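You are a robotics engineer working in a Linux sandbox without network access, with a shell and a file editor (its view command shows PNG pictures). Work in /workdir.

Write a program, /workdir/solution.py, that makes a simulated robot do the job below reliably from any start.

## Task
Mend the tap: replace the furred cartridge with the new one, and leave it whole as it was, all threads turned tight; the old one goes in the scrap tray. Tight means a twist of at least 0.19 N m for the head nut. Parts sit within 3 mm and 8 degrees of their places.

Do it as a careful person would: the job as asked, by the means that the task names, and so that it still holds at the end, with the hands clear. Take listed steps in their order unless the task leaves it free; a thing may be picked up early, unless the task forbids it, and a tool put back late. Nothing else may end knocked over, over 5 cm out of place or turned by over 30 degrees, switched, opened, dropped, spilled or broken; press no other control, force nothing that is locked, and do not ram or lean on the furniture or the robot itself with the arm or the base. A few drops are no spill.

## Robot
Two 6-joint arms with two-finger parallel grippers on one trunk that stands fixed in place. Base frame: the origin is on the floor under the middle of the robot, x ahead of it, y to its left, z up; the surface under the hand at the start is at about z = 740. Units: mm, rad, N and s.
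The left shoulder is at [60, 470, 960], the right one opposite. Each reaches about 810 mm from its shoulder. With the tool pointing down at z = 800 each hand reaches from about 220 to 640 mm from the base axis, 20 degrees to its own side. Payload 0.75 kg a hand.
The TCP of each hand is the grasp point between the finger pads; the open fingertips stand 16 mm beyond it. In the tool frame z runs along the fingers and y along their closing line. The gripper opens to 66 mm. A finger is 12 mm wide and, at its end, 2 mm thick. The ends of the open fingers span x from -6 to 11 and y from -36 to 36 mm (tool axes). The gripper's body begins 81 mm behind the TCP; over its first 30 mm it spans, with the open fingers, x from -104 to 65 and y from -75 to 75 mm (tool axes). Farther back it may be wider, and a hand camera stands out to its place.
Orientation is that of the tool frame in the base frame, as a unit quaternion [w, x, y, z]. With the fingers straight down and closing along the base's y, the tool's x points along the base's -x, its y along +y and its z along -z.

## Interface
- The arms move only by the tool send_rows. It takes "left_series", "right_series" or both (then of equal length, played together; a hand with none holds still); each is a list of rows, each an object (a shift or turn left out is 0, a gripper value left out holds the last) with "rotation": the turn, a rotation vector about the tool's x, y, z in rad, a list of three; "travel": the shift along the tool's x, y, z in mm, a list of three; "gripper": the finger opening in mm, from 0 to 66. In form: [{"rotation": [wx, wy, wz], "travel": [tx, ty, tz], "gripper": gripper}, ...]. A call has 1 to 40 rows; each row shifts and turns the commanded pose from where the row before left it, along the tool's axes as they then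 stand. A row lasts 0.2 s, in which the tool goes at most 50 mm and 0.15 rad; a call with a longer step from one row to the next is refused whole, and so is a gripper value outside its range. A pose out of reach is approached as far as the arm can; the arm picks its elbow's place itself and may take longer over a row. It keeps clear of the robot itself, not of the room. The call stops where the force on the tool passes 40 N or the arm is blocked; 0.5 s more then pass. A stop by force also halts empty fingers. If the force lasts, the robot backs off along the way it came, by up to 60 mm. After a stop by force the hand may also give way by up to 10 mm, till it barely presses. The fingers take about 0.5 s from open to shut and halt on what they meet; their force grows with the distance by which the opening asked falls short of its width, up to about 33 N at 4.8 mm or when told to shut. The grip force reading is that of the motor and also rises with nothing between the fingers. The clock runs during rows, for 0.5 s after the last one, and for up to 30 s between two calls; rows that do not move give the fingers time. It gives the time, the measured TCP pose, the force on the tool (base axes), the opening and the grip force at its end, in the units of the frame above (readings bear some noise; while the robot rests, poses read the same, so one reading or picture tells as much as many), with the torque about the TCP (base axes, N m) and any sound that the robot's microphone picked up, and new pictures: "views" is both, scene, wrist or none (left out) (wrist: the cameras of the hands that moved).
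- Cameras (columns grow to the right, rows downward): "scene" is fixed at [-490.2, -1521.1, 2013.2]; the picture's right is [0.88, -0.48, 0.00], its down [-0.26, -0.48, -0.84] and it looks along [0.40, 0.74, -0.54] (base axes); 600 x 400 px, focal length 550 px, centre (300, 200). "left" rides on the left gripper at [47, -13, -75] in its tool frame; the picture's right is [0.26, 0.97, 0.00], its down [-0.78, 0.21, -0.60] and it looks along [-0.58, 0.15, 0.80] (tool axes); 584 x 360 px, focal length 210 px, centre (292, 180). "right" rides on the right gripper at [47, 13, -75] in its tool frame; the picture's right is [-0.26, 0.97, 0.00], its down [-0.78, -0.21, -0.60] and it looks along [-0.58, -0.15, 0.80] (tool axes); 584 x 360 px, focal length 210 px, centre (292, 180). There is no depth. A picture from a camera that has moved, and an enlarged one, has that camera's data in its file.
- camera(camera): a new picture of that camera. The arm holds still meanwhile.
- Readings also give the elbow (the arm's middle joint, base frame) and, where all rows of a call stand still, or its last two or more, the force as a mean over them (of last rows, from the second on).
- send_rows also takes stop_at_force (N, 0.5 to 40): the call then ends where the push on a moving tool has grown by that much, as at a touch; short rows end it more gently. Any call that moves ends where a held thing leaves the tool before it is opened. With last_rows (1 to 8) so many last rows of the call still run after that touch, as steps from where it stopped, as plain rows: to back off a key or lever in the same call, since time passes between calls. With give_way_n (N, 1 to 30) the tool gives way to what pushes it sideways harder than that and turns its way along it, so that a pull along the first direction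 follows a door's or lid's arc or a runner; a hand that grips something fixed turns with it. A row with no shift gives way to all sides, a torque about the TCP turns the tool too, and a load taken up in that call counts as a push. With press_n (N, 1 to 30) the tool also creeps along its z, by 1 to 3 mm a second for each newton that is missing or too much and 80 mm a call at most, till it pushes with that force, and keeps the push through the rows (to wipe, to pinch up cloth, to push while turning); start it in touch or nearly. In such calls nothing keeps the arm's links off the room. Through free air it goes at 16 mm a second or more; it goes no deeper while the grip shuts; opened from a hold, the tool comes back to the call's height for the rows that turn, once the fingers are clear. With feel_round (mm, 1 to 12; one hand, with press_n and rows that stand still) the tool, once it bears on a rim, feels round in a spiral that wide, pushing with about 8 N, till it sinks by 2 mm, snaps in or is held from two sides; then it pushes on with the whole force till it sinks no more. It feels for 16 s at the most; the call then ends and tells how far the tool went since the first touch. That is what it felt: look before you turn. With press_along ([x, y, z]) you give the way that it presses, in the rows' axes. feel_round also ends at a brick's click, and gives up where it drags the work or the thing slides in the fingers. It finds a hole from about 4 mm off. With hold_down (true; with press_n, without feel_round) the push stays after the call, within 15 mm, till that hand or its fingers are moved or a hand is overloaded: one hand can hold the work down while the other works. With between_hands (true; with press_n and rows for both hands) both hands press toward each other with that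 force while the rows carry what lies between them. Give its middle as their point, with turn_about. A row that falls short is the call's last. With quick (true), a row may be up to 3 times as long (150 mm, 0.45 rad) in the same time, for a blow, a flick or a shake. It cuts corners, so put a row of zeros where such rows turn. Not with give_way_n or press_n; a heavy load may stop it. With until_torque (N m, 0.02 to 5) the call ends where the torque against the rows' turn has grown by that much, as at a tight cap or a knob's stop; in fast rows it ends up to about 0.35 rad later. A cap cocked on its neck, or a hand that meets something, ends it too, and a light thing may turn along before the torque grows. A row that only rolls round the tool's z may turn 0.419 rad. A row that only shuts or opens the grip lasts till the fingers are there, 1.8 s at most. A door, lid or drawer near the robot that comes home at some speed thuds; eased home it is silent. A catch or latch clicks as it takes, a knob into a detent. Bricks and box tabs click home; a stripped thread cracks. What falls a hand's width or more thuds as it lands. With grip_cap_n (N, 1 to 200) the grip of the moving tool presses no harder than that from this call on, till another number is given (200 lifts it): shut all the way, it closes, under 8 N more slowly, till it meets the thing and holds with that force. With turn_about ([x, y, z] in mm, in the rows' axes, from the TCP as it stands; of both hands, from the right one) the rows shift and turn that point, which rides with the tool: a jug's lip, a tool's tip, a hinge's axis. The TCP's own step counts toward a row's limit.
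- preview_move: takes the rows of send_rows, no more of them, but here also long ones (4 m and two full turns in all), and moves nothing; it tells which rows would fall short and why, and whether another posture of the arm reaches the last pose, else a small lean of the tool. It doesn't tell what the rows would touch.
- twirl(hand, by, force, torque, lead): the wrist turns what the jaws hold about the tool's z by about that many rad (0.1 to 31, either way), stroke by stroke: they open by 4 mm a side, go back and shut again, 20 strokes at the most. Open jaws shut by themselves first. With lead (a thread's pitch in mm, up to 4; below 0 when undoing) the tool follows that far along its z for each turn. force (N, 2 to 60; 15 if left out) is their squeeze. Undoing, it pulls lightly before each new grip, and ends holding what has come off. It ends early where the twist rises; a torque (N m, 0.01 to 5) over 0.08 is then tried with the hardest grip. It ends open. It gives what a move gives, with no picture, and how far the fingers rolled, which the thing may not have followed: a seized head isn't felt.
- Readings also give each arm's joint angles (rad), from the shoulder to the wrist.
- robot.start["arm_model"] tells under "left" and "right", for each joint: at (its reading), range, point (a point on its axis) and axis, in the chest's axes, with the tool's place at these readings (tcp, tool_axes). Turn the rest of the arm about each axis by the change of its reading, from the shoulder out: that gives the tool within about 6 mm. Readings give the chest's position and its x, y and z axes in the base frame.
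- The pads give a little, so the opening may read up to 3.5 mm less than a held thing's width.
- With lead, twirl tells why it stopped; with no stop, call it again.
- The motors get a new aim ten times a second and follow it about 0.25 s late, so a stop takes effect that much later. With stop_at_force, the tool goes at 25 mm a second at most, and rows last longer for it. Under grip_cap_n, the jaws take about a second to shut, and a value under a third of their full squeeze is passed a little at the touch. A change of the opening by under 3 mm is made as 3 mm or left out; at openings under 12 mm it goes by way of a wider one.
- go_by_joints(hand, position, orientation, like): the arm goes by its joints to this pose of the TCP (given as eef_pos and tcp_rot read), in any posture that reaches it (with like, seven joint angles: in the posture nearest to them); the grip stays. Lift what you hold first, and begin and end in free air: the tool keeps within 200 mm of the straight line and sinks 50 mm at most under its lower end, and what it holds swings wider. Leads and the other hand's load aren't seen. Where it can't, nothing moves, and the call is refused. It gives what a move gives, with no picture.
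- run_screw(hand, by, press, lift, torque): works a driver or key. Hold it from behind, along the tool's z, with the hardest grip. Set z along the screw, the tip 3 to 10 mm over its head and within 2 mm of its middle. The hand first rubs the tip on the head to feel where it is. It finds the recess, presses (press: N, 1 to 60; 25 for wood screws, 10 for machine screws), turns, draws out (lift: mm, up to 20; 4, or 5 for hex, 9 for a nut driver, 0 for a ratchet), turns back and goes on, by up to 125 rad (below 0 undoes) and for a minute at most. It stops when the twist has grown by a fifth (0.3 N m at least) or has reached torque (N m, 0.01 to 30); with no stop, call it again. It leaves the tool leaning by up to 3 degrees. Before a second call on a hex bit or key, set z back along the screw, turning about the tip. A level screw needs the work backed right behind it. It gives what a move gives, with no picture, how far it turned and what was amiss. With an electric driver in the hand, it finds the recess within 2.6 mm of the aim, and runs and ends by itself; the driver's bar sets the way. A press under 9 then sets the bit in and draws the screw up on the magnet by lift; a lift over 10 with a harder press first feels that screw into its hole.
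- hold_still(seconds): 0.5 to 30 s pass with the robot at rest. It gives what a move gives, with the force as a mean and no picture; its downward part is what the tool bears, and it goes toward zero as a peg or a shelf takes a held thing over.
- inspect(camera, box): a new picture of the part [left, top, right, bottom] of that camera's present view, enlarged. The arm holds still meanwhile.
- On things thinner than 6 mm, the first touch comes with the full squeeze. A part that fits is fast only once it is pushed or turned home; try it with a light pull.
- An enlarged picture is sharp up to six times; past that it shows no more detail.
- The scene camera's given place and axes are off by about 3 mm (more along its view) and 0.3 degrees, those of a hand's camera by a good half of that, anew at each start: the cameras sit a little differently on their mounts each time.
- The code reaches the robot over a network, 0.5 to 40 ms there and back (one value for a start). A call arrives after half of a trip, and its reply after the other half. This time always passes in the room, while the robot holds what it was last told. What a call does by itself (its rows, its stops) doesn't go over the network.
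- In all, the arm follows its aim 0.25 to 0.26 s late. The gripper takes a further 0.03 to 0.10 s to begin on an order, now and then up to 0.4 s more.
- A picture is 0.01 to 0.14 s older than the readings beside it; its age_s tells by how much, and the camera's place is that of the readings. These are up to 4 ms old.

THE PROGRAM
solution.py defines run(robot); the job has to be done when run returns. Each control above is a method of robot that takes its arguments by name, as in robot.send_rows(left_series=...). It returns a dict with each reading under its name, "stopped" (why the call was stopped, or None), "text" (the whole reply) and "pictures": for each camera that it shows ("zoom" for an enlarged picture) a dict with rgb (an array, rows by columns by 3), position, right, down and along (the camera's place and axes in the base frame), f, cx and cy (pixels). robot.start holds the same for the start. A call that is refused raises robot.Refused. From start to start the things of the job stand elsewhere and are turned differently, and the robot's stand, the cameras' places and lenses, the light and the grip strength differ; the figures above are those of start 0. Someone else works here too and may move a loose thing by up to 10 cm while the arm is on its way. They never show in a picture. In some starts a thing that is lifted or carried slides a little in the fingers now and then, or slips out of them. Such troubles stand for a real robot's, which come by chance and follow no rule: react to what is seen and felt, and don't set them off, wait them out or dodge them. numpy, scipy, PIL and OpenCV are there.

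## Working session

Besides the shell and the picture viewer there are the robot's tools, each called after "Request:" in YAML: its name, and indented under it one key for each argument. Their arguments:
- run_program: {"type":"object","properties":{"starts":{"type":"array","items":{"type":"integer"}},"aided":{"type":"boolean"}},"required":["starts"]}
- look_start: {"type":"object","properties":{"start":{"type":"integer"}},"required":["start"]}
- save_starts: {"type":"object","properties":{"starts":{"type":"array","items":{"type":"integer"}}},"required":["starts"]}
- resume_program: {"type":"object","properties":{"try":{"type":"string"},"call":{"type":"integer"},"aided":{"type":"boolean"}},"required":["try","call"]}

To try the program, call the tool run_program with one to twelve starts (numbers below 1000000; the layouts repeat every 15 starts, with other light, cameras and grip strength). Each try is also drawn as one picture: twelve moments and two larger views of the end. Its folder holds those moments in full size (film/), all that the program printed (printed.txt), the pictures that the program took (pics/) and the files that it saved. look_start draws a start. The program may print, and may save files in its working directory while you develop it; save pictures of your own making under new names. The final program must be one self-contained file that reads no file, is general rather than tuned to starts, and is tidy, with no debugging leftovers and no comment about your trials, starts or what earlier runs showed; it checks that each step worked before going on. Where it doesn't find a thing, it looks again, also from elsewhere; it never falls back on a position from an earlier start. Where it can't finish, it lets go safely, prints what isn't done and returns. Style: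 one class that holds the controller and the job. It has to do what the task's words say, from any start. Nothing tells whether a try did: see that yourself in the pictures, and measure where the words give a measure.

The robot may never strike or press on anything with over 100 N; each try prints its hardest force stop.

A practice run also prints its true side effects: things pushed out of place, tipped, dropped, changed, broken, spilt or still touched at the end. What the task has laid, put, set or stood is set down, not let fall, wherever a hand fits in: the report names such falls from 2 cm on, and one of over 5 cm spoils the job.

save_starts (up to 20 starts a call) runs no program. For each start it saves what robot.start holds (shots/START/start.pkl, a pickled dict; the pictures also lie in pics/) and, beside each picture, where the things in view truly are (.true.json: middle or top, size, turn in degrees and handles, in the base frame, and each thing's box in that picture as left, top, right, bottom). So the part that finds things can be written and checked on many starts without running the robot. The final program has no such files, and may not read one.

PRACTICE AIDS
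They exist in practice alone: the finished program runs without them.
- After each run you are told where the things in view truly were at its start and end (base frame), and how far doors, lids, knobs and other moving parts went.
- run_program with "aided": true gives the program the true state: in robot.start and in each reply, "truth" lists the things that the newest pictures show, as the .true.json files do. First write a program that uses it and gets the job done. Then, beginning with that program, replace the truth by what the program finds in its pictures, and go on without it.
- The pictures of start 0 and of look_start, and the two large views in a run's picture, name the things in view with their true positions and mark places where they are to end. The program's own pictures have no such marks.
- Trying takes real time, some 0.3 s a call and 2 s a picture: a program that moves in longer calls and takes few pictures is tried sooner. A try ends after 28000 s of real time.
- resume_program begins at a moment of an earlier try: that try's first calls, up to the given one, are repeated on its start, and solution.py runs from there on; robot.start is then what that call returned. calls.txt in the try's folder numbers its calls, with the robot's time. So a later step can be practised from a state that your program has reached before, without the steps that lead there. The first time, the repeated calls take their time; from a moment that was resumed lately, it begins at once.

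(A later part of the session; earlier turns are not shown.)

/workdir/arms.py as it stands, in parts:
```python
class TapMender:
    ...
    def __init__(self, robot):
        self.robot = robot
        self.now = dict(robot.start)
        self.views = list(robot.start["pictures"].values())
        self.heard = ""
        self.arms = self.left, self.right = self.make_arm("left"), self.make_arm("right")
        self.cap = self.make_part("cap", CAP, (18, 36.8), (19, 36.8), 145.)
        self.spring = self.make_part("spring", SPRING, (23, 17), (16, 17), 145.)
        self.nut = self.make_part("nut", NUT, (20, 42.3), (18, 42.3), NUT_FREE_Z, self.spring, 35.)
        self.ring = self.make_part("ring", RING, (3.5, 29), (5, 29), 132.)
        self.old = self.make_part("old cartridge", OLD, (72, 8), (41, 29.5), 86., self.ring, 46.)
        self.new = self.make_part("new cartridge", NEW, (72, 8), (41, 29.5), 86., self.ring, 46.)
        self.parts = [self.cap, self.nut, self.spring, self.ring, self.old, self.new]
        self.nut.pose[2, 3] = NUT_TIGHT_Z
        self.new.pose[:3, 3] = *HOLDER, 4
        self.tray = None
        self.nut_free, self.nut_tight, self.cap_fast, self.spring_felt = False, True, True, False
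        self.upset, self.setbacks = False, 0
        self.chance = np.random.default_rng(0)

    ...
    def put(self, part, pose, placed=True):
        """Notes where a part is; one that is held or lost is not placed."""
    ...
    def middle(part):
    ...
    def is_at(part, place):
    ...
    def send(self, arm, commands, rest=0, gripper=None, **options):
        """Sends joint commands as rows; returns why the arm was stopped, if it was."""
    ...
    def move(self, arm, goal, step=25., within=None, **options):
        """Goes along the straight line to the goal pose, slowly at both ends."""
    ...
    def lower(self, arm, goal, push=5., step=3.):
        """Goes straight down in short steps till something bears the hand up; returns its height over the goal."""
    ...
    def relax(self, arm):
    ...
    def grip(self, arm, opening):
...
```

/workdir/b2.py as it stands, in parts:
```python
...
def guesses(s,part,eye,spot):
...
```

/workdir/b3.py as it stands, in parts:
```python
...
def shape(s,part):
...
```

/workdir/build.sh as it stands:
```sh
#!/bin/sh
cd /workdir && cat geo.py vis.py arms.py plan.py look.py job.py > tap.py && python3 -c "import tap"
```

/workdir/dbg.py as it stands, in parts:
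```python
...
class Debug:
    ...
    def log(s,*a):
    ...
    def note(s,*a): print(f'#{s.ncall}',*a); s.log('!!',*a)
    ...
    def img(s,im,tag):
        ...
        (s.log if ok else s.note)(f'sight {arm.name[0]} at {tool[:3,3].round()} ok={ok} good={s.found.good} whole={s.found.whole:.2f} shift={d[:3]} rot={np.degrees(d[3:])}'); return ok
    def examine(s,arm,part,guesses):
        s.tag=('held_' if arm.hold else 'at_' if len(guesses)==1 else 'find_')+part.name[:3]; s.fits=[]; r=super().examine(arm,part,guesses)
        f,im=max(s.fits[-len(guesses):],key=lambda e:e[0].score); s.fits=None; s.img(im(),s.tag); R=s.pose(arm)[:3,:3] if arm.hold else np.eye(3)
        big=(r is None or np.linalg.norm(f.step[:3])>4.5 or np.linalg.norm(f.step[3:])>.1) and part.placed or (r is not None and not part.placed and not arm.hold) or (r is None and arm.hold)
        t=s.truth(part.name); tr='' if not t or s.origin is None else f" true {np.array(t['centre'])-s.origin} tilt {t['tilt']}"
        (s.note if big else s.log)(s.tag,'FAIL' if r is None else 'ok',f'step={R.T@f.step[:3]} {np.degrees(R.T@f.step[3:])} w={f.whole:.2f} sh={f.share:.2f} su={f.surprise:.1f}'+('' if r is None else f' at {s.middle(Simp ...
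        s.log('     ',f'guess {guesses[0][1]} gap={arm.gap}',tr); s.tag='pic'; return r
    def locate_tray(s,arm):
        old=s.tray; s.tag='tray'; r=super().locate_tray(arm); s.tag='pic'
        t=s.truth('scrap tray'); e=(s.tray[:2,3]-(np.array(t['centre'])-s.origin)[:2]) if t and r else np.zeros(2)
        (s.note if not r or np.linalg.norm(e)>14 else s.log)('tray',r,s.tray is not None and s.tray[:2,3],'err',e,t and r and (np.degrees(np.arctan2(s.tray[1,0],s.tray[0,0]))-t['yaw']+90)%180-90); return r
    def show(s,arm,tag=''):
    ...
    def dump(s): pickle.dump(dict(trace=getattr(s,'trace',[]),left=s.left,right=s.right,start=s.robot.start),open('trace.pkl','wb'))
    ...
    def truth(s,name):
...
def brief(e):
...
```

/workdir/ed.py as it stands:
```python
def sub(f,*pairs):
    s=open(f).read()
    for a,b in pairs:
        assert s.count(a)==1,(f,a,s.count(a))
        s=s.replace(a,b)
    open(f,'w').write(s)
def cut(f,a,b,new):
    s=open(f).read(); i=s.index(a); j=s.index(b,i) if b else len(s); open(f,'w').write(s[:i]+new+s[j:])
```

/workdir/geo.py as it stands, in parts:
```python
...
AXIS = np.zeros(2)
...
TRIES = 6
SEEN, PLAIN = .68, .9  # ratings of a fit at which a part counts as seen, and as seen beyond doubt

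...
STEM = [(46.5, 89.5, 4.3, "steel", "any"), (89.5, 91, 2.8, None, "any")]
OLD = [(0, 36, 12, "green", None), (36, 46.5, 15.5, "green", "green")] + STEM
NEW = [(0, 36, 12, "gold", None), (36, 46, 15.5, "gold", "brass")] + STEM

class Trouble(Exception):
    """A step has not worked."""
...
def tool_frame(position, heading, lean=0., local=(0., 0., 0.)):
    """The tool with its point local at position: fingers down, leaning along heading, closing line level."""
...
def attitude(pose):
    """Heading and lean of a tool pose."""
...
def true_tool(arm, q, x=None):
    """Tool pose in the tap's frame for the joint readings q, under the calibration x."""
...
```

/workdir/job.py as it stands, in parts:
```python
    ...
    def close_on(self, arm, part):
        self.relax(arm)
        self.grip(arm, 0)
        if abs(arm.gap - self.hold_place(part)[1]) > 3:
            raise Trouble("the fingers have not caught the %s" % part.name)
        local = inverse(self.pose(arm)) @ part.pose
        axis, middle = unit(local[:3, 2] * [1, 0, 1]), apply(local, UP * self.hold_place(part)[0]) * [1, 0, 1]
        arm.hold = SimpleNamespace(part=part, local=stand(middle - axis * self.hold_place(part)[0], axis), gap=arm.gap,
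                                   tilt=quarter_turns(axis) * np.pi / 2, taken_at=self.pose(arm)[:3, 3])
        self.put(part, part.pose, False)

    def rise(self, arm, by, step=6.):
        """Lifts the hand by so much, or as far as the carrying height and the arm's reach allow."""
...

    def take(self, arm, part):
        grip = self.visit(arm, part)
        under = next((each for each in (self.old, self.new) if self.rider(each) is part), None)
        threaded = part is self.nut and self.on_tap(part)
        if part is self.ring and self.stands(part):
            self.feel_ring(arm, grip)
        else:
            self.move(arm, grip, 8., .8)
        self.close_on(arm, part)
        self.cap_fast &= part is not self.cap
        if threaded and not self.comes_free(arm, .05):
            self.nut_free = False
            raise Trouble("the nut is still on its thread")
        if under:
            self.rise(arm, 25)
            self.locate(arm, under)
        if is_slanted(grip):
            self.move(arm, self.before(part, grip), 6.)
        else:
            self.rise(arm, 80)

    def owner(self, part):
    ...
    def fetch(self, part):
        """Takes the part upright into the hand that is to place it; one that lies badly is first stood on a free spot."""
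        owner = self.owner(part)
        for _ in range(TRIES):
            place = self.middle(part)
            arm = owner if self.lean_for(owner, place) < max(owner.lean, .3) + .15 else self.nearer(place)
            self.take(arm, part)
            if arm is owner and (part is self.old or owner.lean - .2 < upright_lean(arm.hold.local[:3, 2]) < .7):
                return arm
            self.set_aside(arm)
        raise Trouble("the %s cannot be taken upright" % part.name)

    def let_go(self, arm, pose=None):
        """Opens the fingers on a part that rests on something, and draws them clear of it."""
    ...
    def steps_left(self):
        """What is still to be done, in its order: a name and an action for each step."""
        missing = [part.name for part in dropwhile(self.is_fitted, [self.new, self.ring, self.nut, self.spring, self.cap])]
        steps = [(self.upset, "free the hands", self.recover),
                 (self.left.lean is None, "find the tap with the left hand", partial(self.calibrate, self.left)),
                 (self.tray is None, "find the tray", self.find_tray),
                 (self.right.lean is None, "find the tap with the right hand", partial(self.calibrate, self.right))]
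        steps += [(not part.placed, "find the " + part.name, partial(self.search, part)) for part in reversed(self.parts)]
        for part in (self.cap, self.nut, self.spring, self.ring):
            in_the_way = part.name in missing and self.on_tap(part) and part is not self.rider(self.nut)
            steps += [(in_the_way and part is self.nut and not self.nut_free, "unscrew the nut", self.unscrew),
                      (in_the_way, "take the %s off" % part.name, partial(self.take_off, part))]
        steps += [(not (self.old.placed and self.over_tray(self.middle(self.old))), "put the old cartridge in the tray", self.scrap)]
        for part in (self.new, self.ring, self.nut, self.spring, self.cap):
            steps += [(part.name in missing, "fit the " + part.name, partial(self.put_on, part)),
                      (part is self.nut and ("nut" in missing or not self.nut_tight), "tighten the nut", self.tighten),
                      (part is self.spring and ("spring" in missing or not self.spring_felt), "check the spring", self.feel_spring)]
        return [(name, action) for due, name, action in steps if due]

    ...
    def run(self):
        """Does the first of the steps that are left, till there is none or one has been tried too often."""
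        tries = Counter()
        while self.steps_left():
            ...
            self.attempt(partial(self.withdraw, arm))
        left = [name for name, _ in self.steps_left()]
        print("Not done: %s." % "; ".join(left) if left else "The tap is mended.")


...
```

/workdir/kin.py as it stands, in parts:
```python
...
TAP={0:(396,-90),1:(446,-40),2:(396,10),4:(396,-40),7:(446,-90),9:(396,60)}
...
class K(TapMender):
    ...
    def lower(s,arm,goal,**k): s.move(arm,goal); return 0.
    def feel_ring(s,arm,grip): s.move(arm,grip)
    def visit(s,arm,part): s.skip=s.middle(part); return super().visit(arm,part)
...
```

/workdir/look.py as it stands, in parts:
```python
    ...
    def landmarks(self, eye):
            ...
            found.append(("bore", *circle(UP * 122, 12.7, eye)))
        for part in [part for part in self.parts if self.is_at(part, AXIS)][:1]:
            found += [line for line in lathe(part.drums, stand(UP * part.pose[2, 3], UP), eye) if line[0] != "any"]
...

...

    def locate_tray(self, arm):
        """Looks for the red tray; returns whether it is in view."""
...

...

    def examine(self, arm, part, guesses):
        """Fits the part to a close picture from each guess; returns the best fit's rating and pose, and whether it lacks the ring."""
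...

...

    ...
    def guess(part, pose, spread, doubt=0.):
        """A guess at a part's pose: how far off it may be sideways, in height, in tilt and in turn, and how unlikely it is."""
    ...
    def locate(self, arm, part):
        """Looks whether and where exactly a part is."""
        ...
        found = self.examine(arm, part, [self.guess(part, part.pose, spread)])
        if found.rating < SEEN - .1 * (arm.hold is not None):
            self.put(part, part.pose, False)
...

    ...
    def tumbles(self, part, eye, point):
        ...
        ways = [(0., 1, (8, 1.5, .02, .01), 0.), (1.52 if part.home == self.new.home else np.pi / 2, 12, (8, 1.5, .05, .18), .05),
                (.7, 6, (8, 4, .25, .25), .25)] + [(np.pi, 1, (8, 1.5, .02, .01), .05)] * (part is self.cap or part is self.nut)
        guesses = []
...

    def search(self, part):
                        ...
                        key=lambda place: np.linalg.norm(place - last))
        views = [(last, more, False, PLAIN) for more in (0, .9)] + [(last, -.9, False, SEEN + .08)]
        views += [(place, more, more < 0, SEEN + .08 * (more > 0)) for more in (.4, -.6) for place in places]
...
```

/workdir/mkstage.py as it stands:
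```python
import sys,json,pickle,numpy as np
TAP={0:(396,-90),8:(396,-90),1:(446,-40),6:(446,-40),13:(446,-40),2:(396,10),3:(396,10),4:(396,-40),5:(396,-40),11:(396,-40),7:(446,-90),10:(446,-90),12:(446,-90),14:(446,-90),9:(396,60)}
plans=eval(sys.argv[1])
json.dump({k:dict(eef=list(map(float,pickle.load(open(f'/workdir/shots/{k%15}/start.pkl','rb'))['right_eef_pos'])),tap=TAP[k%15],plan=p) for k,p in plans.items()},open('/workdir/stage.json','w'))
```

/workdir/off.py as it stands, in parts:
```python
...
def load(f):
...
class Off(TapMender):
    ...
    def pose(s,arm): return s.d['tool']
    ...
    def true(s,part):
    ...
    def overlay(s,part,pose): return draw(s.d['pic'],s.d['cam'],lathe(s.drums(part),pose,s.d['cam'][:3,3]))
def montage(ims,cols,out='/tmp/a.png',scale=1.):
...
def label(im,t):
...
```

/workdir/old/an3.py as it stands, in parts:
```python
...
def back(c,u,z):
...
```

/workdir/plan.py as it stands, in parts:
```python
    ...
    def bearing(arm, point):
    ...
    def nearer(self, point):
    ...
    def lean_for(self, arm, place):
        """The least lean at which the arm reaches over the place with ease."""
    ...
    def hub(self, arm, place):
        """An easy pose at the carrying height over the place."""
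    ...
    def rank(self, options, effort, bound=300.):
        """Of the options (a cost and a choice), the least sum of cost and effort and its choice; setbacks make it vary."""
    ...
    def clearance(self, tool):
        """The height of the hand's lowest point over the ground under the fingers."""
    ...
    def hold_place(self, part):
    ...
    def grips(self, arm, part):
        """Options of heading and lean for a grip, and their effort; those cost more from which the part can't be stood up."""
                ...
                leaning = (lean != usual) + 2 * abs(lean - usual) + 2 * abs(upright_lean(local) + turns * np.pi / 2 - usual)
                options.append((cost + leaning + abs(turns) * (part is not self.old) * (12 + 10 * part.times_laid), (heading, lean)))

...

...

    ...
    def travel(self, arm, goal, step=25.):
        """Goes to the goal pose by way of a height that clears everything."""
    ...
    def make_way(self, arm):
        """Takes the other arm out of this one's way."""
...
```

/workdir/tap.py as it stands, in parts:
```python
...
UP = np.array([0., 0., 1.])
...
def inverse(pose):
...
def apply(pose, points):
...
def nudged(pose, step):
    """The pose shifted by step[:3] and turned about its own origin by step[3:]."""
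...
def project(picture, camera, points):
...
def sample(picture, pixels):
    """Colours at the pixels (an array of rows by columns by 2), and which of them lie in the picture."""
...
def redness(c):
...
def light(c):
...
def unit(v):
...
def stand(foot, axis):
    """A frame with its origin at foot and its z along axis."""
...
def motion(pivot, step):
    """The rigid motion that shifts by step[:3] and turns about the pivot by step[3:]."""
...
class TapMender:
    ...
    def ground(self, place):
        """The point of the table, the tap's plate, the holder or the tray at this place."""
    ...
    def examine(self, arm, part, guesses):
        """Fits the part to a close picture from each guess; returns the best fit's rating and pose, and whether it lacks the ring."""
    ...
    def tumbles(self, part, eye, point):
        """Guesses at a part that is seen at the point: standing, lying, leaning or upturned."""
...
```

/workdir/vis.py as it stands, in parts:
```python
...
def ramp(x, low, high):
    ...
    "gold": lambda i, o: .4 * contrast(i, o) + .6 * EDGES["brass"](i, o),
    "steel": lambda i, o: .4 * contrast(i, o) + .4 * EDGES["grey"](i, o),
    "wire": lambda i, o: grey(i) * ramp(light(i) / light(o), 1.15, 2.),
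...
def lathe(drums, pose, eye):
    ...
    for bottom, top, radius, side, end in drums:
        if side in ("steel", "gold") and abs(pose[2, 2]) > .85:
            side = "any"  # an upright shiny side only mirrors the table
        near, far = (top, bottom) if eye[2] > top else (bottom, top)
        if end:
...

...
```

```bash
cd /workdir && cat > b6.py <<'E'
from off import *
from multiprocessing import Pool
class O(Off):
    def match(s,*a,**k):
        r=super().match(*a,**k); s.all.append(r); return r
def prep(f,name,seed=1):
    d=load(f); s=O(d); s.all=[]; p=s.part[name]; pic=d['pic']; cam=d['cam']; eye=cam[:3,3]
    for k,q in enumerate(s.parts): q.pose=stand(np.array([500.+50*k,0,0]),UP); q.placed=False
    T={q.name[:3]:s.true(q) for q in s.parts if s.true(q)}
    h,w=pic['rgb'].shape[:2]; ray=cam[:3,:3]@[(w/2-pic['cx'])/pic['f'],(h/2-pic['cy'])/pic['f'],1]; pt=eye+ray*(12-eye[2])/ray[2]
    off=np.linalg.norm(np.cross(T[name][0]-eye,unit(ray))) if name in T else 99
    if off<40: c=T[name][0]; pt=eye+(c-eye)*(12-eye[2])/(c-eye)[2]+np.r_[np.random.default_rng(seed).normal(0,6,2),0]
    if name in('old','new') and 'rin' in T and name in T and np.linalg.norm(T['rin'][0]-T[name][0])<50 or name=='nut': p.carries.pose=nudged(p.pose,UP*p.ledge)
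    return s,p,eye,pt,T,off<40
def job(a):
    f,name=a; s,p,eye,pt,T,there=prep(f,name); G=s.tumbles(p,eye,pt); r=s.examine(s.arm,p,G)
    im=label(s.overlay(p,r.pose),f"{f[5:8]}_{f[14]} {f.split('/')[-1][:4]} r={r.rating:.2f} az={r.pose[2,2]:.2f}")
    rows=[(g.pose[2,2],g.doubt,x.score,x.whole,x.share,x.surprise,x.good,x.motion@g.pose) for g,x in zip(G*2,s.all)]
    return f,name,im,rows,T.get(name),there
if __name__=='__main__':
    fs=sorted(glob.glob('runs/027_start*/shots/*cand_*')+glob.glob('runs/029_start*/shots/*find_*'))
    out=Pool(2).map(job,[(f,f[-7:-4]) for f in fs if f[-7:-4] in sys.argv[1]],1); pickle.dump(out,open('/tmp/b6.pkl','wb'))
    montage([o[2] for o in out if o[1]=='new'][:6],3,'/tmp/a.png',.8)
E
time OMP_NUM_THREADS=1 python3 b6.py "cap nut new old rin"
```

```text
real	1m10.613s
user	2m16.141s
sys	0m2.512s
```

View /tmp/a.png

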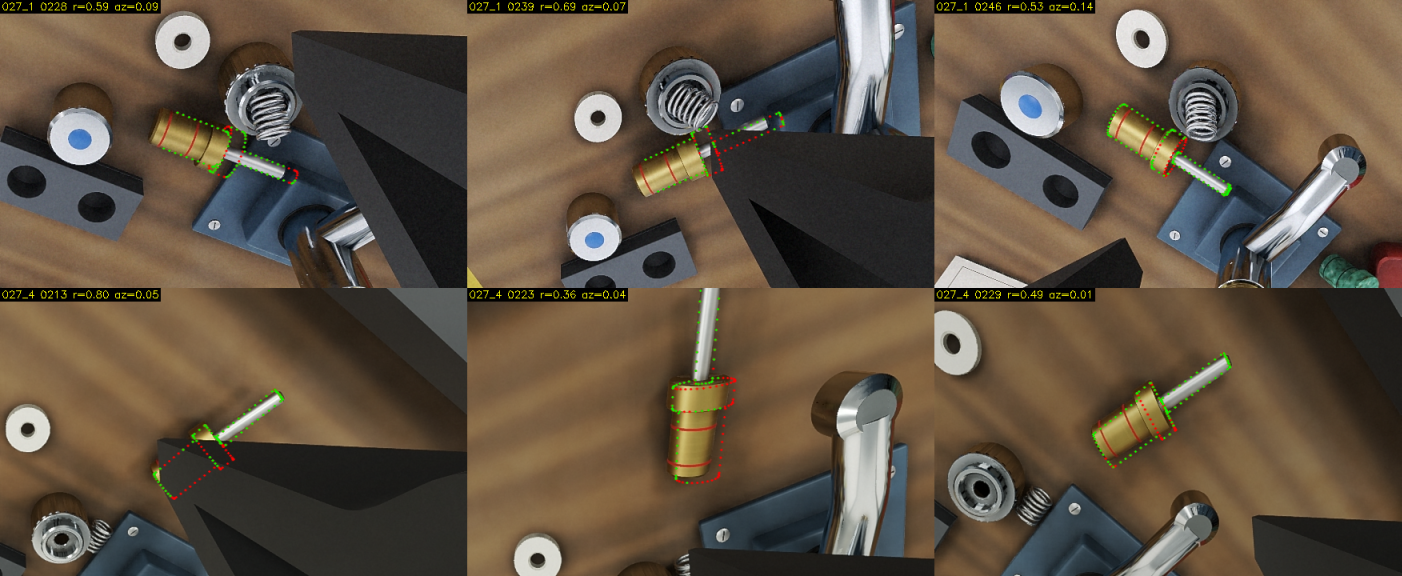

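```bash
cd /workdir && cat > _t.py <<'E'
from b6 import *
out=pickle.load(open('/tmp/b6.pkl','rb'))
for f,name,im,rows,T,there in out:
    if name=='new' and f.split('/')[-1][:4] in('0229','0246','0223') and T[1]>50:
        d=load(f); pose=max(rows,key=lambda r:r[3]+r[4]-r[1])[7]; eye=apply(inverse(pose),d['cam'][:3,3]); o=unit(eye*[1,1,0])
        z=np.arange(-4,52,.5); P=apply(pose,z[:,None]*UP+12*o); c=sample(d['pic'],project(d['pic'],d['cam'],P)[None])[0][0]
        r=redness(c); k=[i for i in range(2,len(z)-2) if r[i]==r[i-2:i+3].max() and r[i]>.42]
        print(f[-22:],[(z[i],round(float(r[i]),2),r[i-3:i+4].round(2).tolist()) for i in k], 'base',np.median(r[10:70]).round(2),'light',light(c)[::4].round().tolist())
print()
for f,name,im,rows,T,there in out:
    if not there or name not in('cap','nut','rin'): continue
    best={}
    for az,doubt,score,whole,share,su,good,pose in rows:
        k='U' if az>.99 else 'D' if az<-.99 else 'L' if abs(az)<.1 else 'A'
        if k not in best or whole+share>best[k][1]: best[k]=(score,whole+share)
    print(f[5:8],f[14],f.split('/')[-1][:4],name,T[1],' '.join(f'{k}:{v[0]:.0f}/{v[1]:.2f}' for k,v in best.items()))
E
python3 _t.py | cut -c1-420 | head -34
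```

```text
hots/0246_cand_new.pkl [(np.float64(6.5), 0.59, [0.10000000149011612, 0.18000000715255737, 0.3700000047683716, 0.5899999737739563, 0.4000000059604645, 0.1899999976158142, 0.10000000149011612]), (np.float64(25.0), 0.57, [0.09000000357627869, 0.1899999976158142, 0.41999998688697815, 0.5699999928474426, 0.4000000059604645, 0.1899999976158142, 0.09000000357627869])] base 0.06 light [71.0, 67.0, 66.0, 200.0, 197.0, 153.0,
hots/0223_cand_new.pkl [(np.float64(9.0), 0.93, [0.17000000178813934, 0.28999999165534973, 0.5699999928474426, 0.9300000071525574, 0.8600000143051147, 0.47999998927116394, 0.23999999463558197]), (np.float64(27.0), 1.07, [0.2199999988079071, 0.47999998927116394, 0.9300000071525574, 1.0700000524520874, 0.6299999952316284, 0.28999999165534973, 0.1599999964237213])] base 0.15 light [70.0, 70.0, 68.0, 66.0, 107.0, 117.0, 
hots/0229_cand_new.pkl [(np.float64(6.0), 0.79, [0.3100000023841858, 0.5400000214576721, 0.7799999713897705, 0.7900000214576721, 0.5199999809265137, 0.30000001192092896, 0.1899999976158142]), (np.float64(23.5), 0.87, [0.2199999988079071, 0.3700000047683716, 0.6299999952316284, 0.8700000047683716, 0.6899999976158142, 0.4099999964237213, 0.23999999463558197])] base 0.15 light [71.0, 65.0, 65.0, 107.0, 104.0, 87.0, 104.

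027 1 0224 cap 0 U:163/1.50 L:49/0.50 A:158/1.14 D:78/1.09
027 1 0225 nut 0 U:87/0.91 L:70/0.61 A:80/0.83 D:70/1.03
027 1 0227 rin 180 U:109/1.37 L:45/0.59 A:122/1.51
027 1 0235 cap 0 U:165/1.48 L:72/0.53 A:140/1.01 D:85/1.18
027 1 0236 nut 0 U:98/0.95 L:57/0.54 A:122/1.00 D:81/1.08
027 1 0238 rin 180 U:114/1.40 L:44/0.58 A:121/1.50
027 1 0243 nut 0 U:112/1.08 L:48/0.52 A:119/1.00 D:88/1.17
027 1 0250 cap 0 U:81/1.16 L:36/0.75 A:82/1.06 D:70/1.24
027 2 0216 cap 0 U:143/1.29 L:51/0.52 A:143/1.03 D:79/1.12
027 2 0217 rin 0 U:108/1.34 L:54/0.69 A:117/1.43
027 2 0224 cap 0 U:144/1.26 L:52/0.47 A:120/0.94 D:89/1.25
027 2 0225 rin 0 U:104/1.27 L:69/0.88 A:111/1.35
027 2 0235 cap 0 U:5/0.45 L:19/1.00 A:16/0.92 D:5/0.45
027 2 0236 rin 0 U:94/1.36 L:40/0.56 A:103/1.51
027 4 0210 nut 0 U:104/1.05 L:61/0.52 A:132/1.03 D:101/1.30
027 4 0212 rin 0 U:110/1.35 L:41/0.54 A:122/1.51
027 4 0220 nut 0 U:111/1.10 L:59/0.54 A:124/0.97 D:105/1.37
027 4 0222 rin 0 U:108/1.33 L:43/0.56 A:118/1.46
027 4 0227 nut 0 U:119/1.15 L:56/0.51 A:130/1.08 D:104/1.37
027 4 0233 rin 0 U:114/1.40 L:40/0.53 A:124/1.53
027 7 0218 cap 0 U:132/1.15 L:34/0.44 A:130/0.96 D:55/0.74
027 7 0219 rin 0 U:107/1.33 L:61/0.79 A:118/1.44
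027 7 0227 cap 0 U:138/1.20 L:34/0.43 A:123/0.90 D:67/0.91
027 7 0228 rin 0 U:102/1.26 L:54/0.68 A:105/1.28
027 7 0238 cap 0 U:172/1.59 L:37/0.38 A:187/1.45 D:73/1.02
027 7 0239 rin 0 U:110/1.37 L:54/0.68 A:120/1.47
029 1 0059 cap 0 U:158/1.47 L:62/0.46 A:166/1.20 D:67/0.93
029 1 0328 rin 0 U:41/0.50 L:40/0.49 A:56/0.68
029 1 0334 rin 0 U:38/0.48 L:41/0.50 A:57/0.71
029 1 0341 rin 0 U:40/0.50 L:42/0.53 A:50/0.63
```

```bash
cd /workdir && python3 - <<'E'
from ed import *
sub('geo.py',('NEW = [(0, 36, 12, "gold", None), (36, 46, 15.5, "gold", "brass")] + STEM','SEALS = [(z - .7, z + .7, 12.2, "seal", "seal") for z in (9, 27)]\nNEW = [(0, 36, 12, "gold", None), (36, 46, 15.5, "gold", "brass")] + SEALS + STEM'))
sub('vis.py',('    "steel": lambda','    "seal": lambda i, o: ramp(np.abs(redness(i) - redness(o)), .15, .4),\n    "steel": lambda'))
E
./build.sh; OMP_NUM_THREADS=1 python3 b6.py "new"; cat > _t.py <<'E'
from b6 import *
for f,name,im,rows,T,there in pickle.load(open('/tmp/b6.pkl','rb')):
    az,doubt,score,whole,share,su,good,pose=max(rows,key=lambda r:r[3]+r[4]-r[1]); print(f[5:8],f[14],f[-17:-13],f'{whole:.2f} {share:.2f}',apply(pose,UP*45.5)-T[0],f'{az:.2f}')
E
python3 _t.py; ls runs/028_start0/shots | grep -E "new|old|rin" | tr '\n' ' '
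```

```text
027 1 0228 0.52 0.42 [ 0.9 -0.8 -0.6] 0.05
027 1 0239 0.56 0.41 [-0.1 -0.9  1.1] 0.05
027 1 0246 0.47 0.39 [ 1.5 -2.3 -2.4] 0.05
027 4 0213 0.53 0.33 [-0.2  3.1 -2.1] 0.05
027 4 0223 0.51 0.39 [ 1.7 -0.5 -2.1] 0.05
027 4 0229 0.46 0.44 [ 2.7 -1.5 -1.8] 0.05
027 7 0220 0.47 0.26 [-0.3 -0.2  0.5] 1.00
027 7 0229 0.64 0.33 [ 0.2  0.7 -0.8] 1.00
027 7 0234 0.63 0.37 [ 0.2  0.4 -1. ] 1.00
0176_at_rin.pkl 0204_held_old.pkl 0209_held_new.pkl 0210_held_rin.pkl 0245_at_rin.pkl 0252_at_old.pkl 0296_at_old.pkl 0301_at_old.pkl 0353_at_old.pkl 0360_at_old.pkl 0370_held_old.pkl 0386_at_old.pkl 0393_at_new.pkl 0408_held_new.pkl 0433_at_new.pkl 
```

View /tmp/a.png

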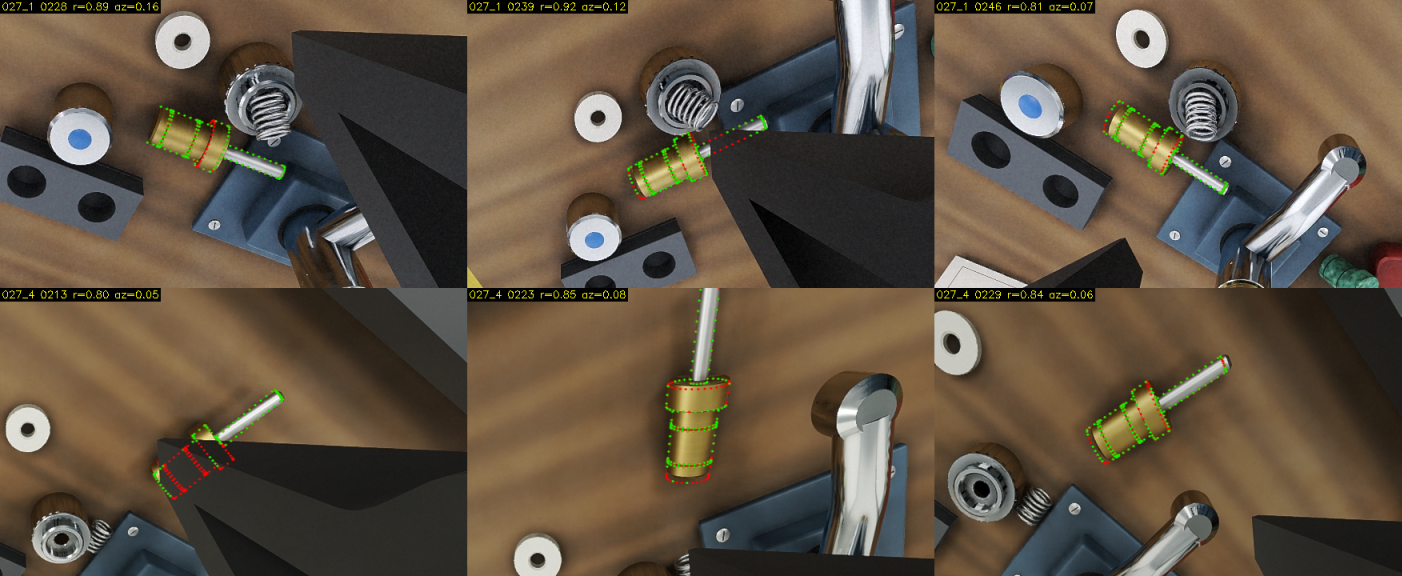

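```bash
cd /workdir && python3 - <<'E'
from ed import *
sub('geo.py',("for z in (9, 27)","for z in (7.5, 25.5)"))
sub('vis.py',('''        if side in ("steel", "gold") and abs(pose[2, 2]) > .85:
            side = "any"  # an upright shiny side only mirrors the table
''','''        if abs(pose[2, 2]) > .85:  # upright, a shiny side only mirrors the table and a seal hardly shows
            side, end = {"steel": ("any", end), "gold": ("any", end), "seal": (None, None)}.get(side, (side, end))
'''))
sub('look.py',("[(np.pi, 1, (8, 1.5, .02, .01), .05)]","[(np.pi, 1, (8, 1.5, .02, .01), .3)]"),
 ("views = [(last, more, False, PLAIN) for more in (0, .9)] + [(last, -.9, False, SEEN + .08)]","views = [(last, 0, False, SEEN + .4), (last, .9, False, SEEN + .2), (last, -.9, False, SEEN + .08)]"))
sub('geo.py',("SEEN, PLAIN = .68, .9  # ratings of a fit at which a part counts as seen, and as seen beyond doubt","SEEN = .68  # the rating of a fit from which a part counts as seen"))
sub('plan.py',("(12 + 10 * part.times_laid)","(12 + 30 * part.times_laid)"))
sub('job.py',('''        if abs(arm.gap - self.hold_place(part)[1]) > 3:
            raise''','''        if abs(arm.gap - self.hold_place(part)[1]) > 3:
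            self.put(part, part.pose, False)
            raise'''),
('''        else:
            self.move(arm, grip, 8., .8)
        self.close_on''','''        elif self.clearance(grip) < 6:
            self.move(arm, nudged(grip, UP * 10), 8., .8)
            touch = self.lower(arm, nudged(grip, -UP * self.clearance(grip)), step=2.)
            self.relax(arm)
            self.move(arm, nudged(grip, UP * touch), 3., .8)
        else:
            self.move(arm, grip, 8., .8)
        self.close_on'''),
('''            self.rise(arm, 25)
            self.locate(arm, under)
''','''            self.part_from(arm, under)
'''),
('''    def take(self, arm, part):''','''    def part_from(self, arm, under):
        """Lifts the ring a little and looks whether the cartridge under it has stayed; if not, puts both back."""
        rest = self.pose(arm)
        self.rise(arm, 25)
        poses = [nudged(under.pose, UP * way) for way in (0, self.pose(arm)[2, 3] - rest[2, 3])]
        found = self.examine(arm, under, [self.guess(under, pose, (2, 2, .03, .01), doubt) for pose, doubt in zip(poses, (0, .1))])
        if found.rating > SEEN - .2 and found.pose[2, 3] > under.pose[2, 3] + 12:
            self.lower(arm, rest)
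            self.let_go(arm, nudged(under.pose, UP * under.ledge))
            raise Trouble("the %s came up with the ring" % under.name)

    def take(self, arm, part):'''),
('''            place = self.middle(part)
            arm = owner if self.lean_for(owner, place) < max(owner.lean, .3) + .15 else self.nearer(place)
''','''            effort = self.rank(*self.grips(owner, part))[0]
            helper = self.right if owner is self.left else self.left
            arm = helper if effort > 45 and self.rank(*self.grips(helper, part), effort - 30)[1] else owner
'''),
('''        steps += [(not part.placed, "find the " + part.name, partial(self.search, part)) for part in reversed(self.parts)]
''','''        find = {part.name: ("find the " + part.name, partial(self.search, part)) for part in self.parts}
        steps += [(not part.placed and not part.sought, *find[part.name]) for part in self.parts]
'''),
('''        steps += [(not (self.old.placed and''','''        steps += [(not self.old.placed, *find[self.old.name]),
                  (not (self.old.placed and'''),
('''            steps += [(part.name in missing, "fit the''','''            steps += [(not part.placed, *find[part.name]),
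                      (part.name in missing, "fit the'''),
('''        left = [name for name, _ in self.steps_left()]''','''        left = dict(self.steps_left())'''),
)
sub('arms.py',("self.parts = [self.cap, self.nut, self.spring, self.ring, self.old, self.new]","self.parts = [self.cap, self.nut, self.old, self.new, self.spring, self.ring]"))
sub('look.py',("if found.rating < SEEN - .1 * (arm.hold is not None):","if found.rating < SEEN - .1 * bool(arm.hold):"),
 ("for part in [part for part in self.parts if self.is_at(part, AXIS)][:1]:","for part in [part for part in (self.cap, self.nut, self.ring, self.old, self.new) if self.is_at(part, AXIS)][:1]:"))
cut('dbg.py','    def examine(','    def locate_tray','''    def examine(s,arm,part,guesses):
        s.tag=('held_' if arm.hold else 'at_' if part.placed else 'find_')+part.name[:3]; s.fits=[]; r=super().examine(arm,part,guesses)
        f,im=min(zip(s.fits,guesses*2),key=lambda e:np.abs(e[0][0].motion@e[1].pose-r.pose).sum())[0]; s.fits=None; s.img(im(),s.tag); R=s.pose(arm)[:3,:3] if arm.hold else np.eye(3)
        bad=r.rating<SEEN; big=(bad or np.linalg.norm(f.step[:3])>5.5 or np.linalg.norm(f.step[3:])>.12) and (part.placed or arm.hold) and len(guesses)==1
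        t=s.truth(part.name); tr='' if not t or s.origin is None else f" true {np.array(t['centre'])-s.origin} tilt {t['tilt']}"
        (s.note if big else s.log)(s.tag,f'r={r.rating:.2f}{"B"*r.bare} step={R.T@f.step[:3]} {np.degrees(R.T@f.step[3:]).round()} at {apply(r.pose,UP*part.waist[0]).round()} ax {np.round(r.pose[:3,2]*10)}')
        s.log('     ',f'w={f.whole:.2f} sh={f.share:.2f} su={f.surprise:.1f} guess {guesses[0].pivot} gap={arm.gap}',tr); s.tag='pic'; return r
    def search(s,part):
        super().search(part); t=s.truth(part.name)
        s.note('FOUND',part.name[:3],apply(part.pose,UP*max(d[1] for d in part.drums)/2).round(),np.round(part.pose[:3,2]*10),t and s.origin is not None and (np.array(t['centre'])-s.origin,t['tilt']))
''')
E
./build.sh; grep -n "is_at(part, AXIS)" look.py; cat > sol_stage.py <<'E'
import sys,os; sys.path.insert(0,'/workdir')
from dbg import *
CFG=json.load(open('/workdir/stage.json'))
class J(Debug,TapMender):
    fuse=None; plan=(); trick=None
    def close_on(s,arm,part):
        super().close_on(arm,part); s.fuse=None
        s.count=getattr(s,'count',Counter()); s.count[part.name[:3]]+=1; key=part.name[:3]+str(s.count[part.name[:3]])
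        v=s.plan.get(key)
        if v is not None and not isinstance(v,list): s.fuse=v
    def take(s,arm,part):
        super().take(arm,part); v=s.plan.get(part.name[:3]+str(s.count[part.name[:3]]))
        if isinstance(v,list):   # [x,y,z,lean change]: tip the part over there and drop it from z
            x,y,z,dl=v; h,l=attitude(s.pose(arm)); s.make_way(arm); P=np.array([x,y,0.]); s.travel(arm,s.hub(arm,P)); b=s.bearing(arm,P)
            s.travel(arm,tool_frame(P+UP*(z+30),b,l+dl)); s.move(arm,tool_frame(P+UP*z,b,l+dl)); s.drop(arm)
    def drop(s,arm):
        h=arm.hold; arm.hold=None; s.note('STAGED drop',h.part.name[:3],'from',(s.pose(arm)@h.local)[:3,3].round())
        s.grip(arm,min(arm.gap+8,66)); s.send(arm,[],rest=2); s.put(h.part,s.pose(arm)@h.local,False); raise Trouble('staged')
    def follow(s,arm,path,*a,**k):
        if arm.hold and s.fuse is not None:
            P=np.array([s.pose(arm)[:3,3]]+[true_tool(arm,q)[0][:3,3] for q in path]); d=np.cumsum(np.linalg.norm(np.diff(P,axis=0),axis=1))
            if d[-1]>s.fuse:
                n=int(np.argmax(d>s.fuse))+1; s.fuse=None; super().follow(arm,path[:n],*a,**k); s.drop(arm)
            s.fuse-=d[-1]
        super().follow(arm,path,*a,**k)
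    def put_on(s,part):
        key='mv'+part.name[:3]
        if key in s.plan:
            d=s.plan.pop(key); s.put(part,nudged(part.pose,np.r_[d,0])); s.note('STAGED belief',key,d)
        super().put_on(part)
    def feel_ring(s,arm,grip):
        super().feel_ring(arm,grip)
        if s.plan.pop('deep',0): s.move(arm,nudged(s.pose(arm),-6*UP),3.); s.note('STAGED deep')
def stage(s,robot):
    t=s.truth('cap'); key=min(CFG,key=lambda k:np.abs(np.array(CFG[k]['eef'])-robot.start['right_eef_pos']-0).sum()+np.abs(np.array(CFG[k]['tap'])-t['centre'][:2]).sum())
    s.plan=CFG[key]['plan']; s.origin=np.array(t['centre'])*[1,1,0]+[0,0,740]
def run(robot):
    s=J(robot); stage(s,robot)
    try: s.run(); print('calls',s.ncall)
    except Exception as e:
        s.note(brief(e)); s.log(traceback.format_exc())
    finally: s.dump()
E
sed -i 's/def feel_ring(s,arm,grip): s.move(arm,grip)/def feel_ring(s,arm,grip): s.move(arm,grip)\n    def part_from(s,*a): pass/' kin.py; OMP_NUM_THREADS=1 timeout 560 python3 kin.py 0 14 | cut -c1-200
```

```text
39:        for part in [part for part in (self.cap, self.nut, self.ring, self.old, self.new) if self.is_at(part, AXIS)][:1]:
  0 L9 cap    [-141 -245]  97 t=  8 room=  7 q4=0.53  ok rG0.8 R0.8@-70,-218 rG0.8 R-0.6@-69,-189 rG0.4
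  1 L2 nut    [-120 44] 343 t=  5 room= -1 q4=0.49 [1:take>rise stand h[65 -75 -111]] ok rG0.2 R0.2@-70,-213 rG-0.6 R0.8@-70,-218 rG0.2
  2 L9 spring [21 -222] 108 t=  6 room= -3 q4=0.48 [1:take>rise [50 -135 95] h[65 50 -81]] ok rG0.3 R0.3@-70,-214 rG0.8 R-0.6@-88,-202 rG0.4
  3 L7 new    [-130 -116]  85 t= 13 room=  7 q4=0.39  ok rG0.3 R0.3@-170,-194 rG-0.6 R0.8@-130,-79 rG0.0
  4 L7 old    [33 98] 185 t=  1 room= -4 q4=0.61 [0:fetch>take [0 0 120] h[-7 -75 -81]] ok lG0.6 R0.6@-1,220
  5 L7 cap    [-42 -161] 292 t=  4 room= 13 q4=0.55  ok rG0.8 R-0.6@-70,-189 rG0.8 R-0.6@-70,-189 rG0.0
  6 L2 nut    [57 -54] 124 t=  5 room= -7 q4=0.45 [1:fetch>take [50 -135 95] h[26 -21 -64]] ok rG0.9 R-0.6@-70,-209 rG0.9 R-0.6@-70,-209 rG0.2
  7 L9 cap    [-87 21] 324 t= 16 room= -7 q4=0.45 [1:take>rise [-75 0 100] h[23 18 -48]] ok lG-0.0 R0.0@-89,-118 rG0.4 R0.4@-70,-215 rG0.8 R-0.6@-69,-189 rG0.4
  8 L7 nut    [-111 -190] 356 t=  5 room= 14 q4=0.51  ok rG-0.0 R0.0@-69,-212 rG-0.6 R0.8@-71,-217 rG0.0
  9 L2 spring [-144 -114] 104 t=  5 room=  6 q4=0.50  ok rG0.8 R0.8@-70,-218 rG-0.6 R0.8@-70,-226 rG0.2
 10 L7 new    [-61 47]  75 t=  6 room=  2 q4=0.66  ok lG0.8 R-0.6@-167,159 rG0.2
 11 L0 old    [-135 -22] 180 t=  3 room= -1 q4=0.49 [0:take>lower [-95 0 100] h[-24 26 -81]] ok rG0.0 R0.0@-109,108 lG0.5 R0.5@-3,212
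 12 L4 cap    [-110 -194] 342 t=  5 room= 15 q4=0.55  ok rG0.8 R-0.6@-69,-189 rG0.8 R-0.6@-69,-189 rG0.0
 13 L9 nut    [-134 43] 309 t= 50 room= -8 q4=0.53 [2:let_go>rise [-75 0 100] h[-104 75 -111]] ok lG0.8 R-0.6@-165,-132 rG0.4 R0.4@-70,-235 rG-0.6 R0.8@-70,-218 rG0.4
```

```bash
cd /workdir && cat > _t.py <<'E'
from kin import *
for k in TAP:
    s=K(k); row=[]; t=time.time()
    for p,spot in((s.cap,(-70,-135)),(s.nut,(-70,-215)),(s.ring,None),(s.old,0),(s.new,None)):
        e,c=s.rank(*s.grips(s.owner(p),p)); row.append(f'{p.name[:3]} {e:.0f} (h{c[0]-s.bearing(s.owner(p),s.middle(p)):.1f} l{c[1]:.2f})')
        if p is s.ring: s.put(p,nudged(s.new.pose,46*UP))
        elif p is s.old: s.put(p,stand(s.ground(s.tray[:2,3]),UP))
        elif spot: s.put(p,stand(np.r_[spot,0.],UP))
    print(k,' '.join(row),f'{time.time()-t:.1f}s')
E
OMP_NUM_THREADS=1 python3 _t.py
```

```text
0 cap 0 (h0.0 l0.00) nut 1 (h0.0 l0.00) rin 0 (h0.0 l0.00) old 0 (h0.0 l0.55) new 0 (h0.5 l0.00) 0.1s
1 cap 0 (h0.0 l0.15) nut 2 (h0.0 l0.15) rin 0 (h0.0 l0.15) old 0 (h0.0 l0.45) new 0 (h0.0 l0.15) 0.1s
2 cap 0 (h0.0 l0.20) nut 2 (h0.0 l0.20) rin 0 (h0.0 l0.20) old 0 (h0.0 l0.15) new 0 (h0.0 l0.20) 0.1s
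4 cap 0 (h0.0 l0.00) nut 1 (h0.0 l0.00) rin 0 (h0.0 l0.00) old 0 (h0.0 l0.35) new 0 (h0.5 l0.00) 0.1s
7 cap 0 (h0.0 l0.00) nut 1 (h0.0 l0.00) rin 0 (h0.0 l0.00) old 0 (h0.0 l0.65) new 0 (h-0.5 l0.00) 0.1s
9 cap 0 (h0.0 l0.40) nut 2 (h0.0 l0.40) rin 0 (h0.0 l0.40) old 0 (h0.0 l0.00) new 0 (h0.0 l0.40) 0.1s
```

```bash
cd /workdir && python3 - <<'E'
from ed import *
sub('job.py',("arm = helper if effort > 45 and self.rank(*self.grips(helper, part), effort - 30)[1] else owner","arm = helper if effort > 25 and self.rank(*self.grips(helper, part), effort - 20)[1] else owner"))
E
./build.sh; python3 mkstage.py "{0:{'cap1':[-110,-130,70,1.1]},1:{'nut1':[-140,-170,70,1.0]},2:{'new1':[-110,-70,110,.6]},4:{'deep':1,'old1':[-80,100,110,.6]}}"; cp sol_stage.py solution.py
```

```text
(no output)
```

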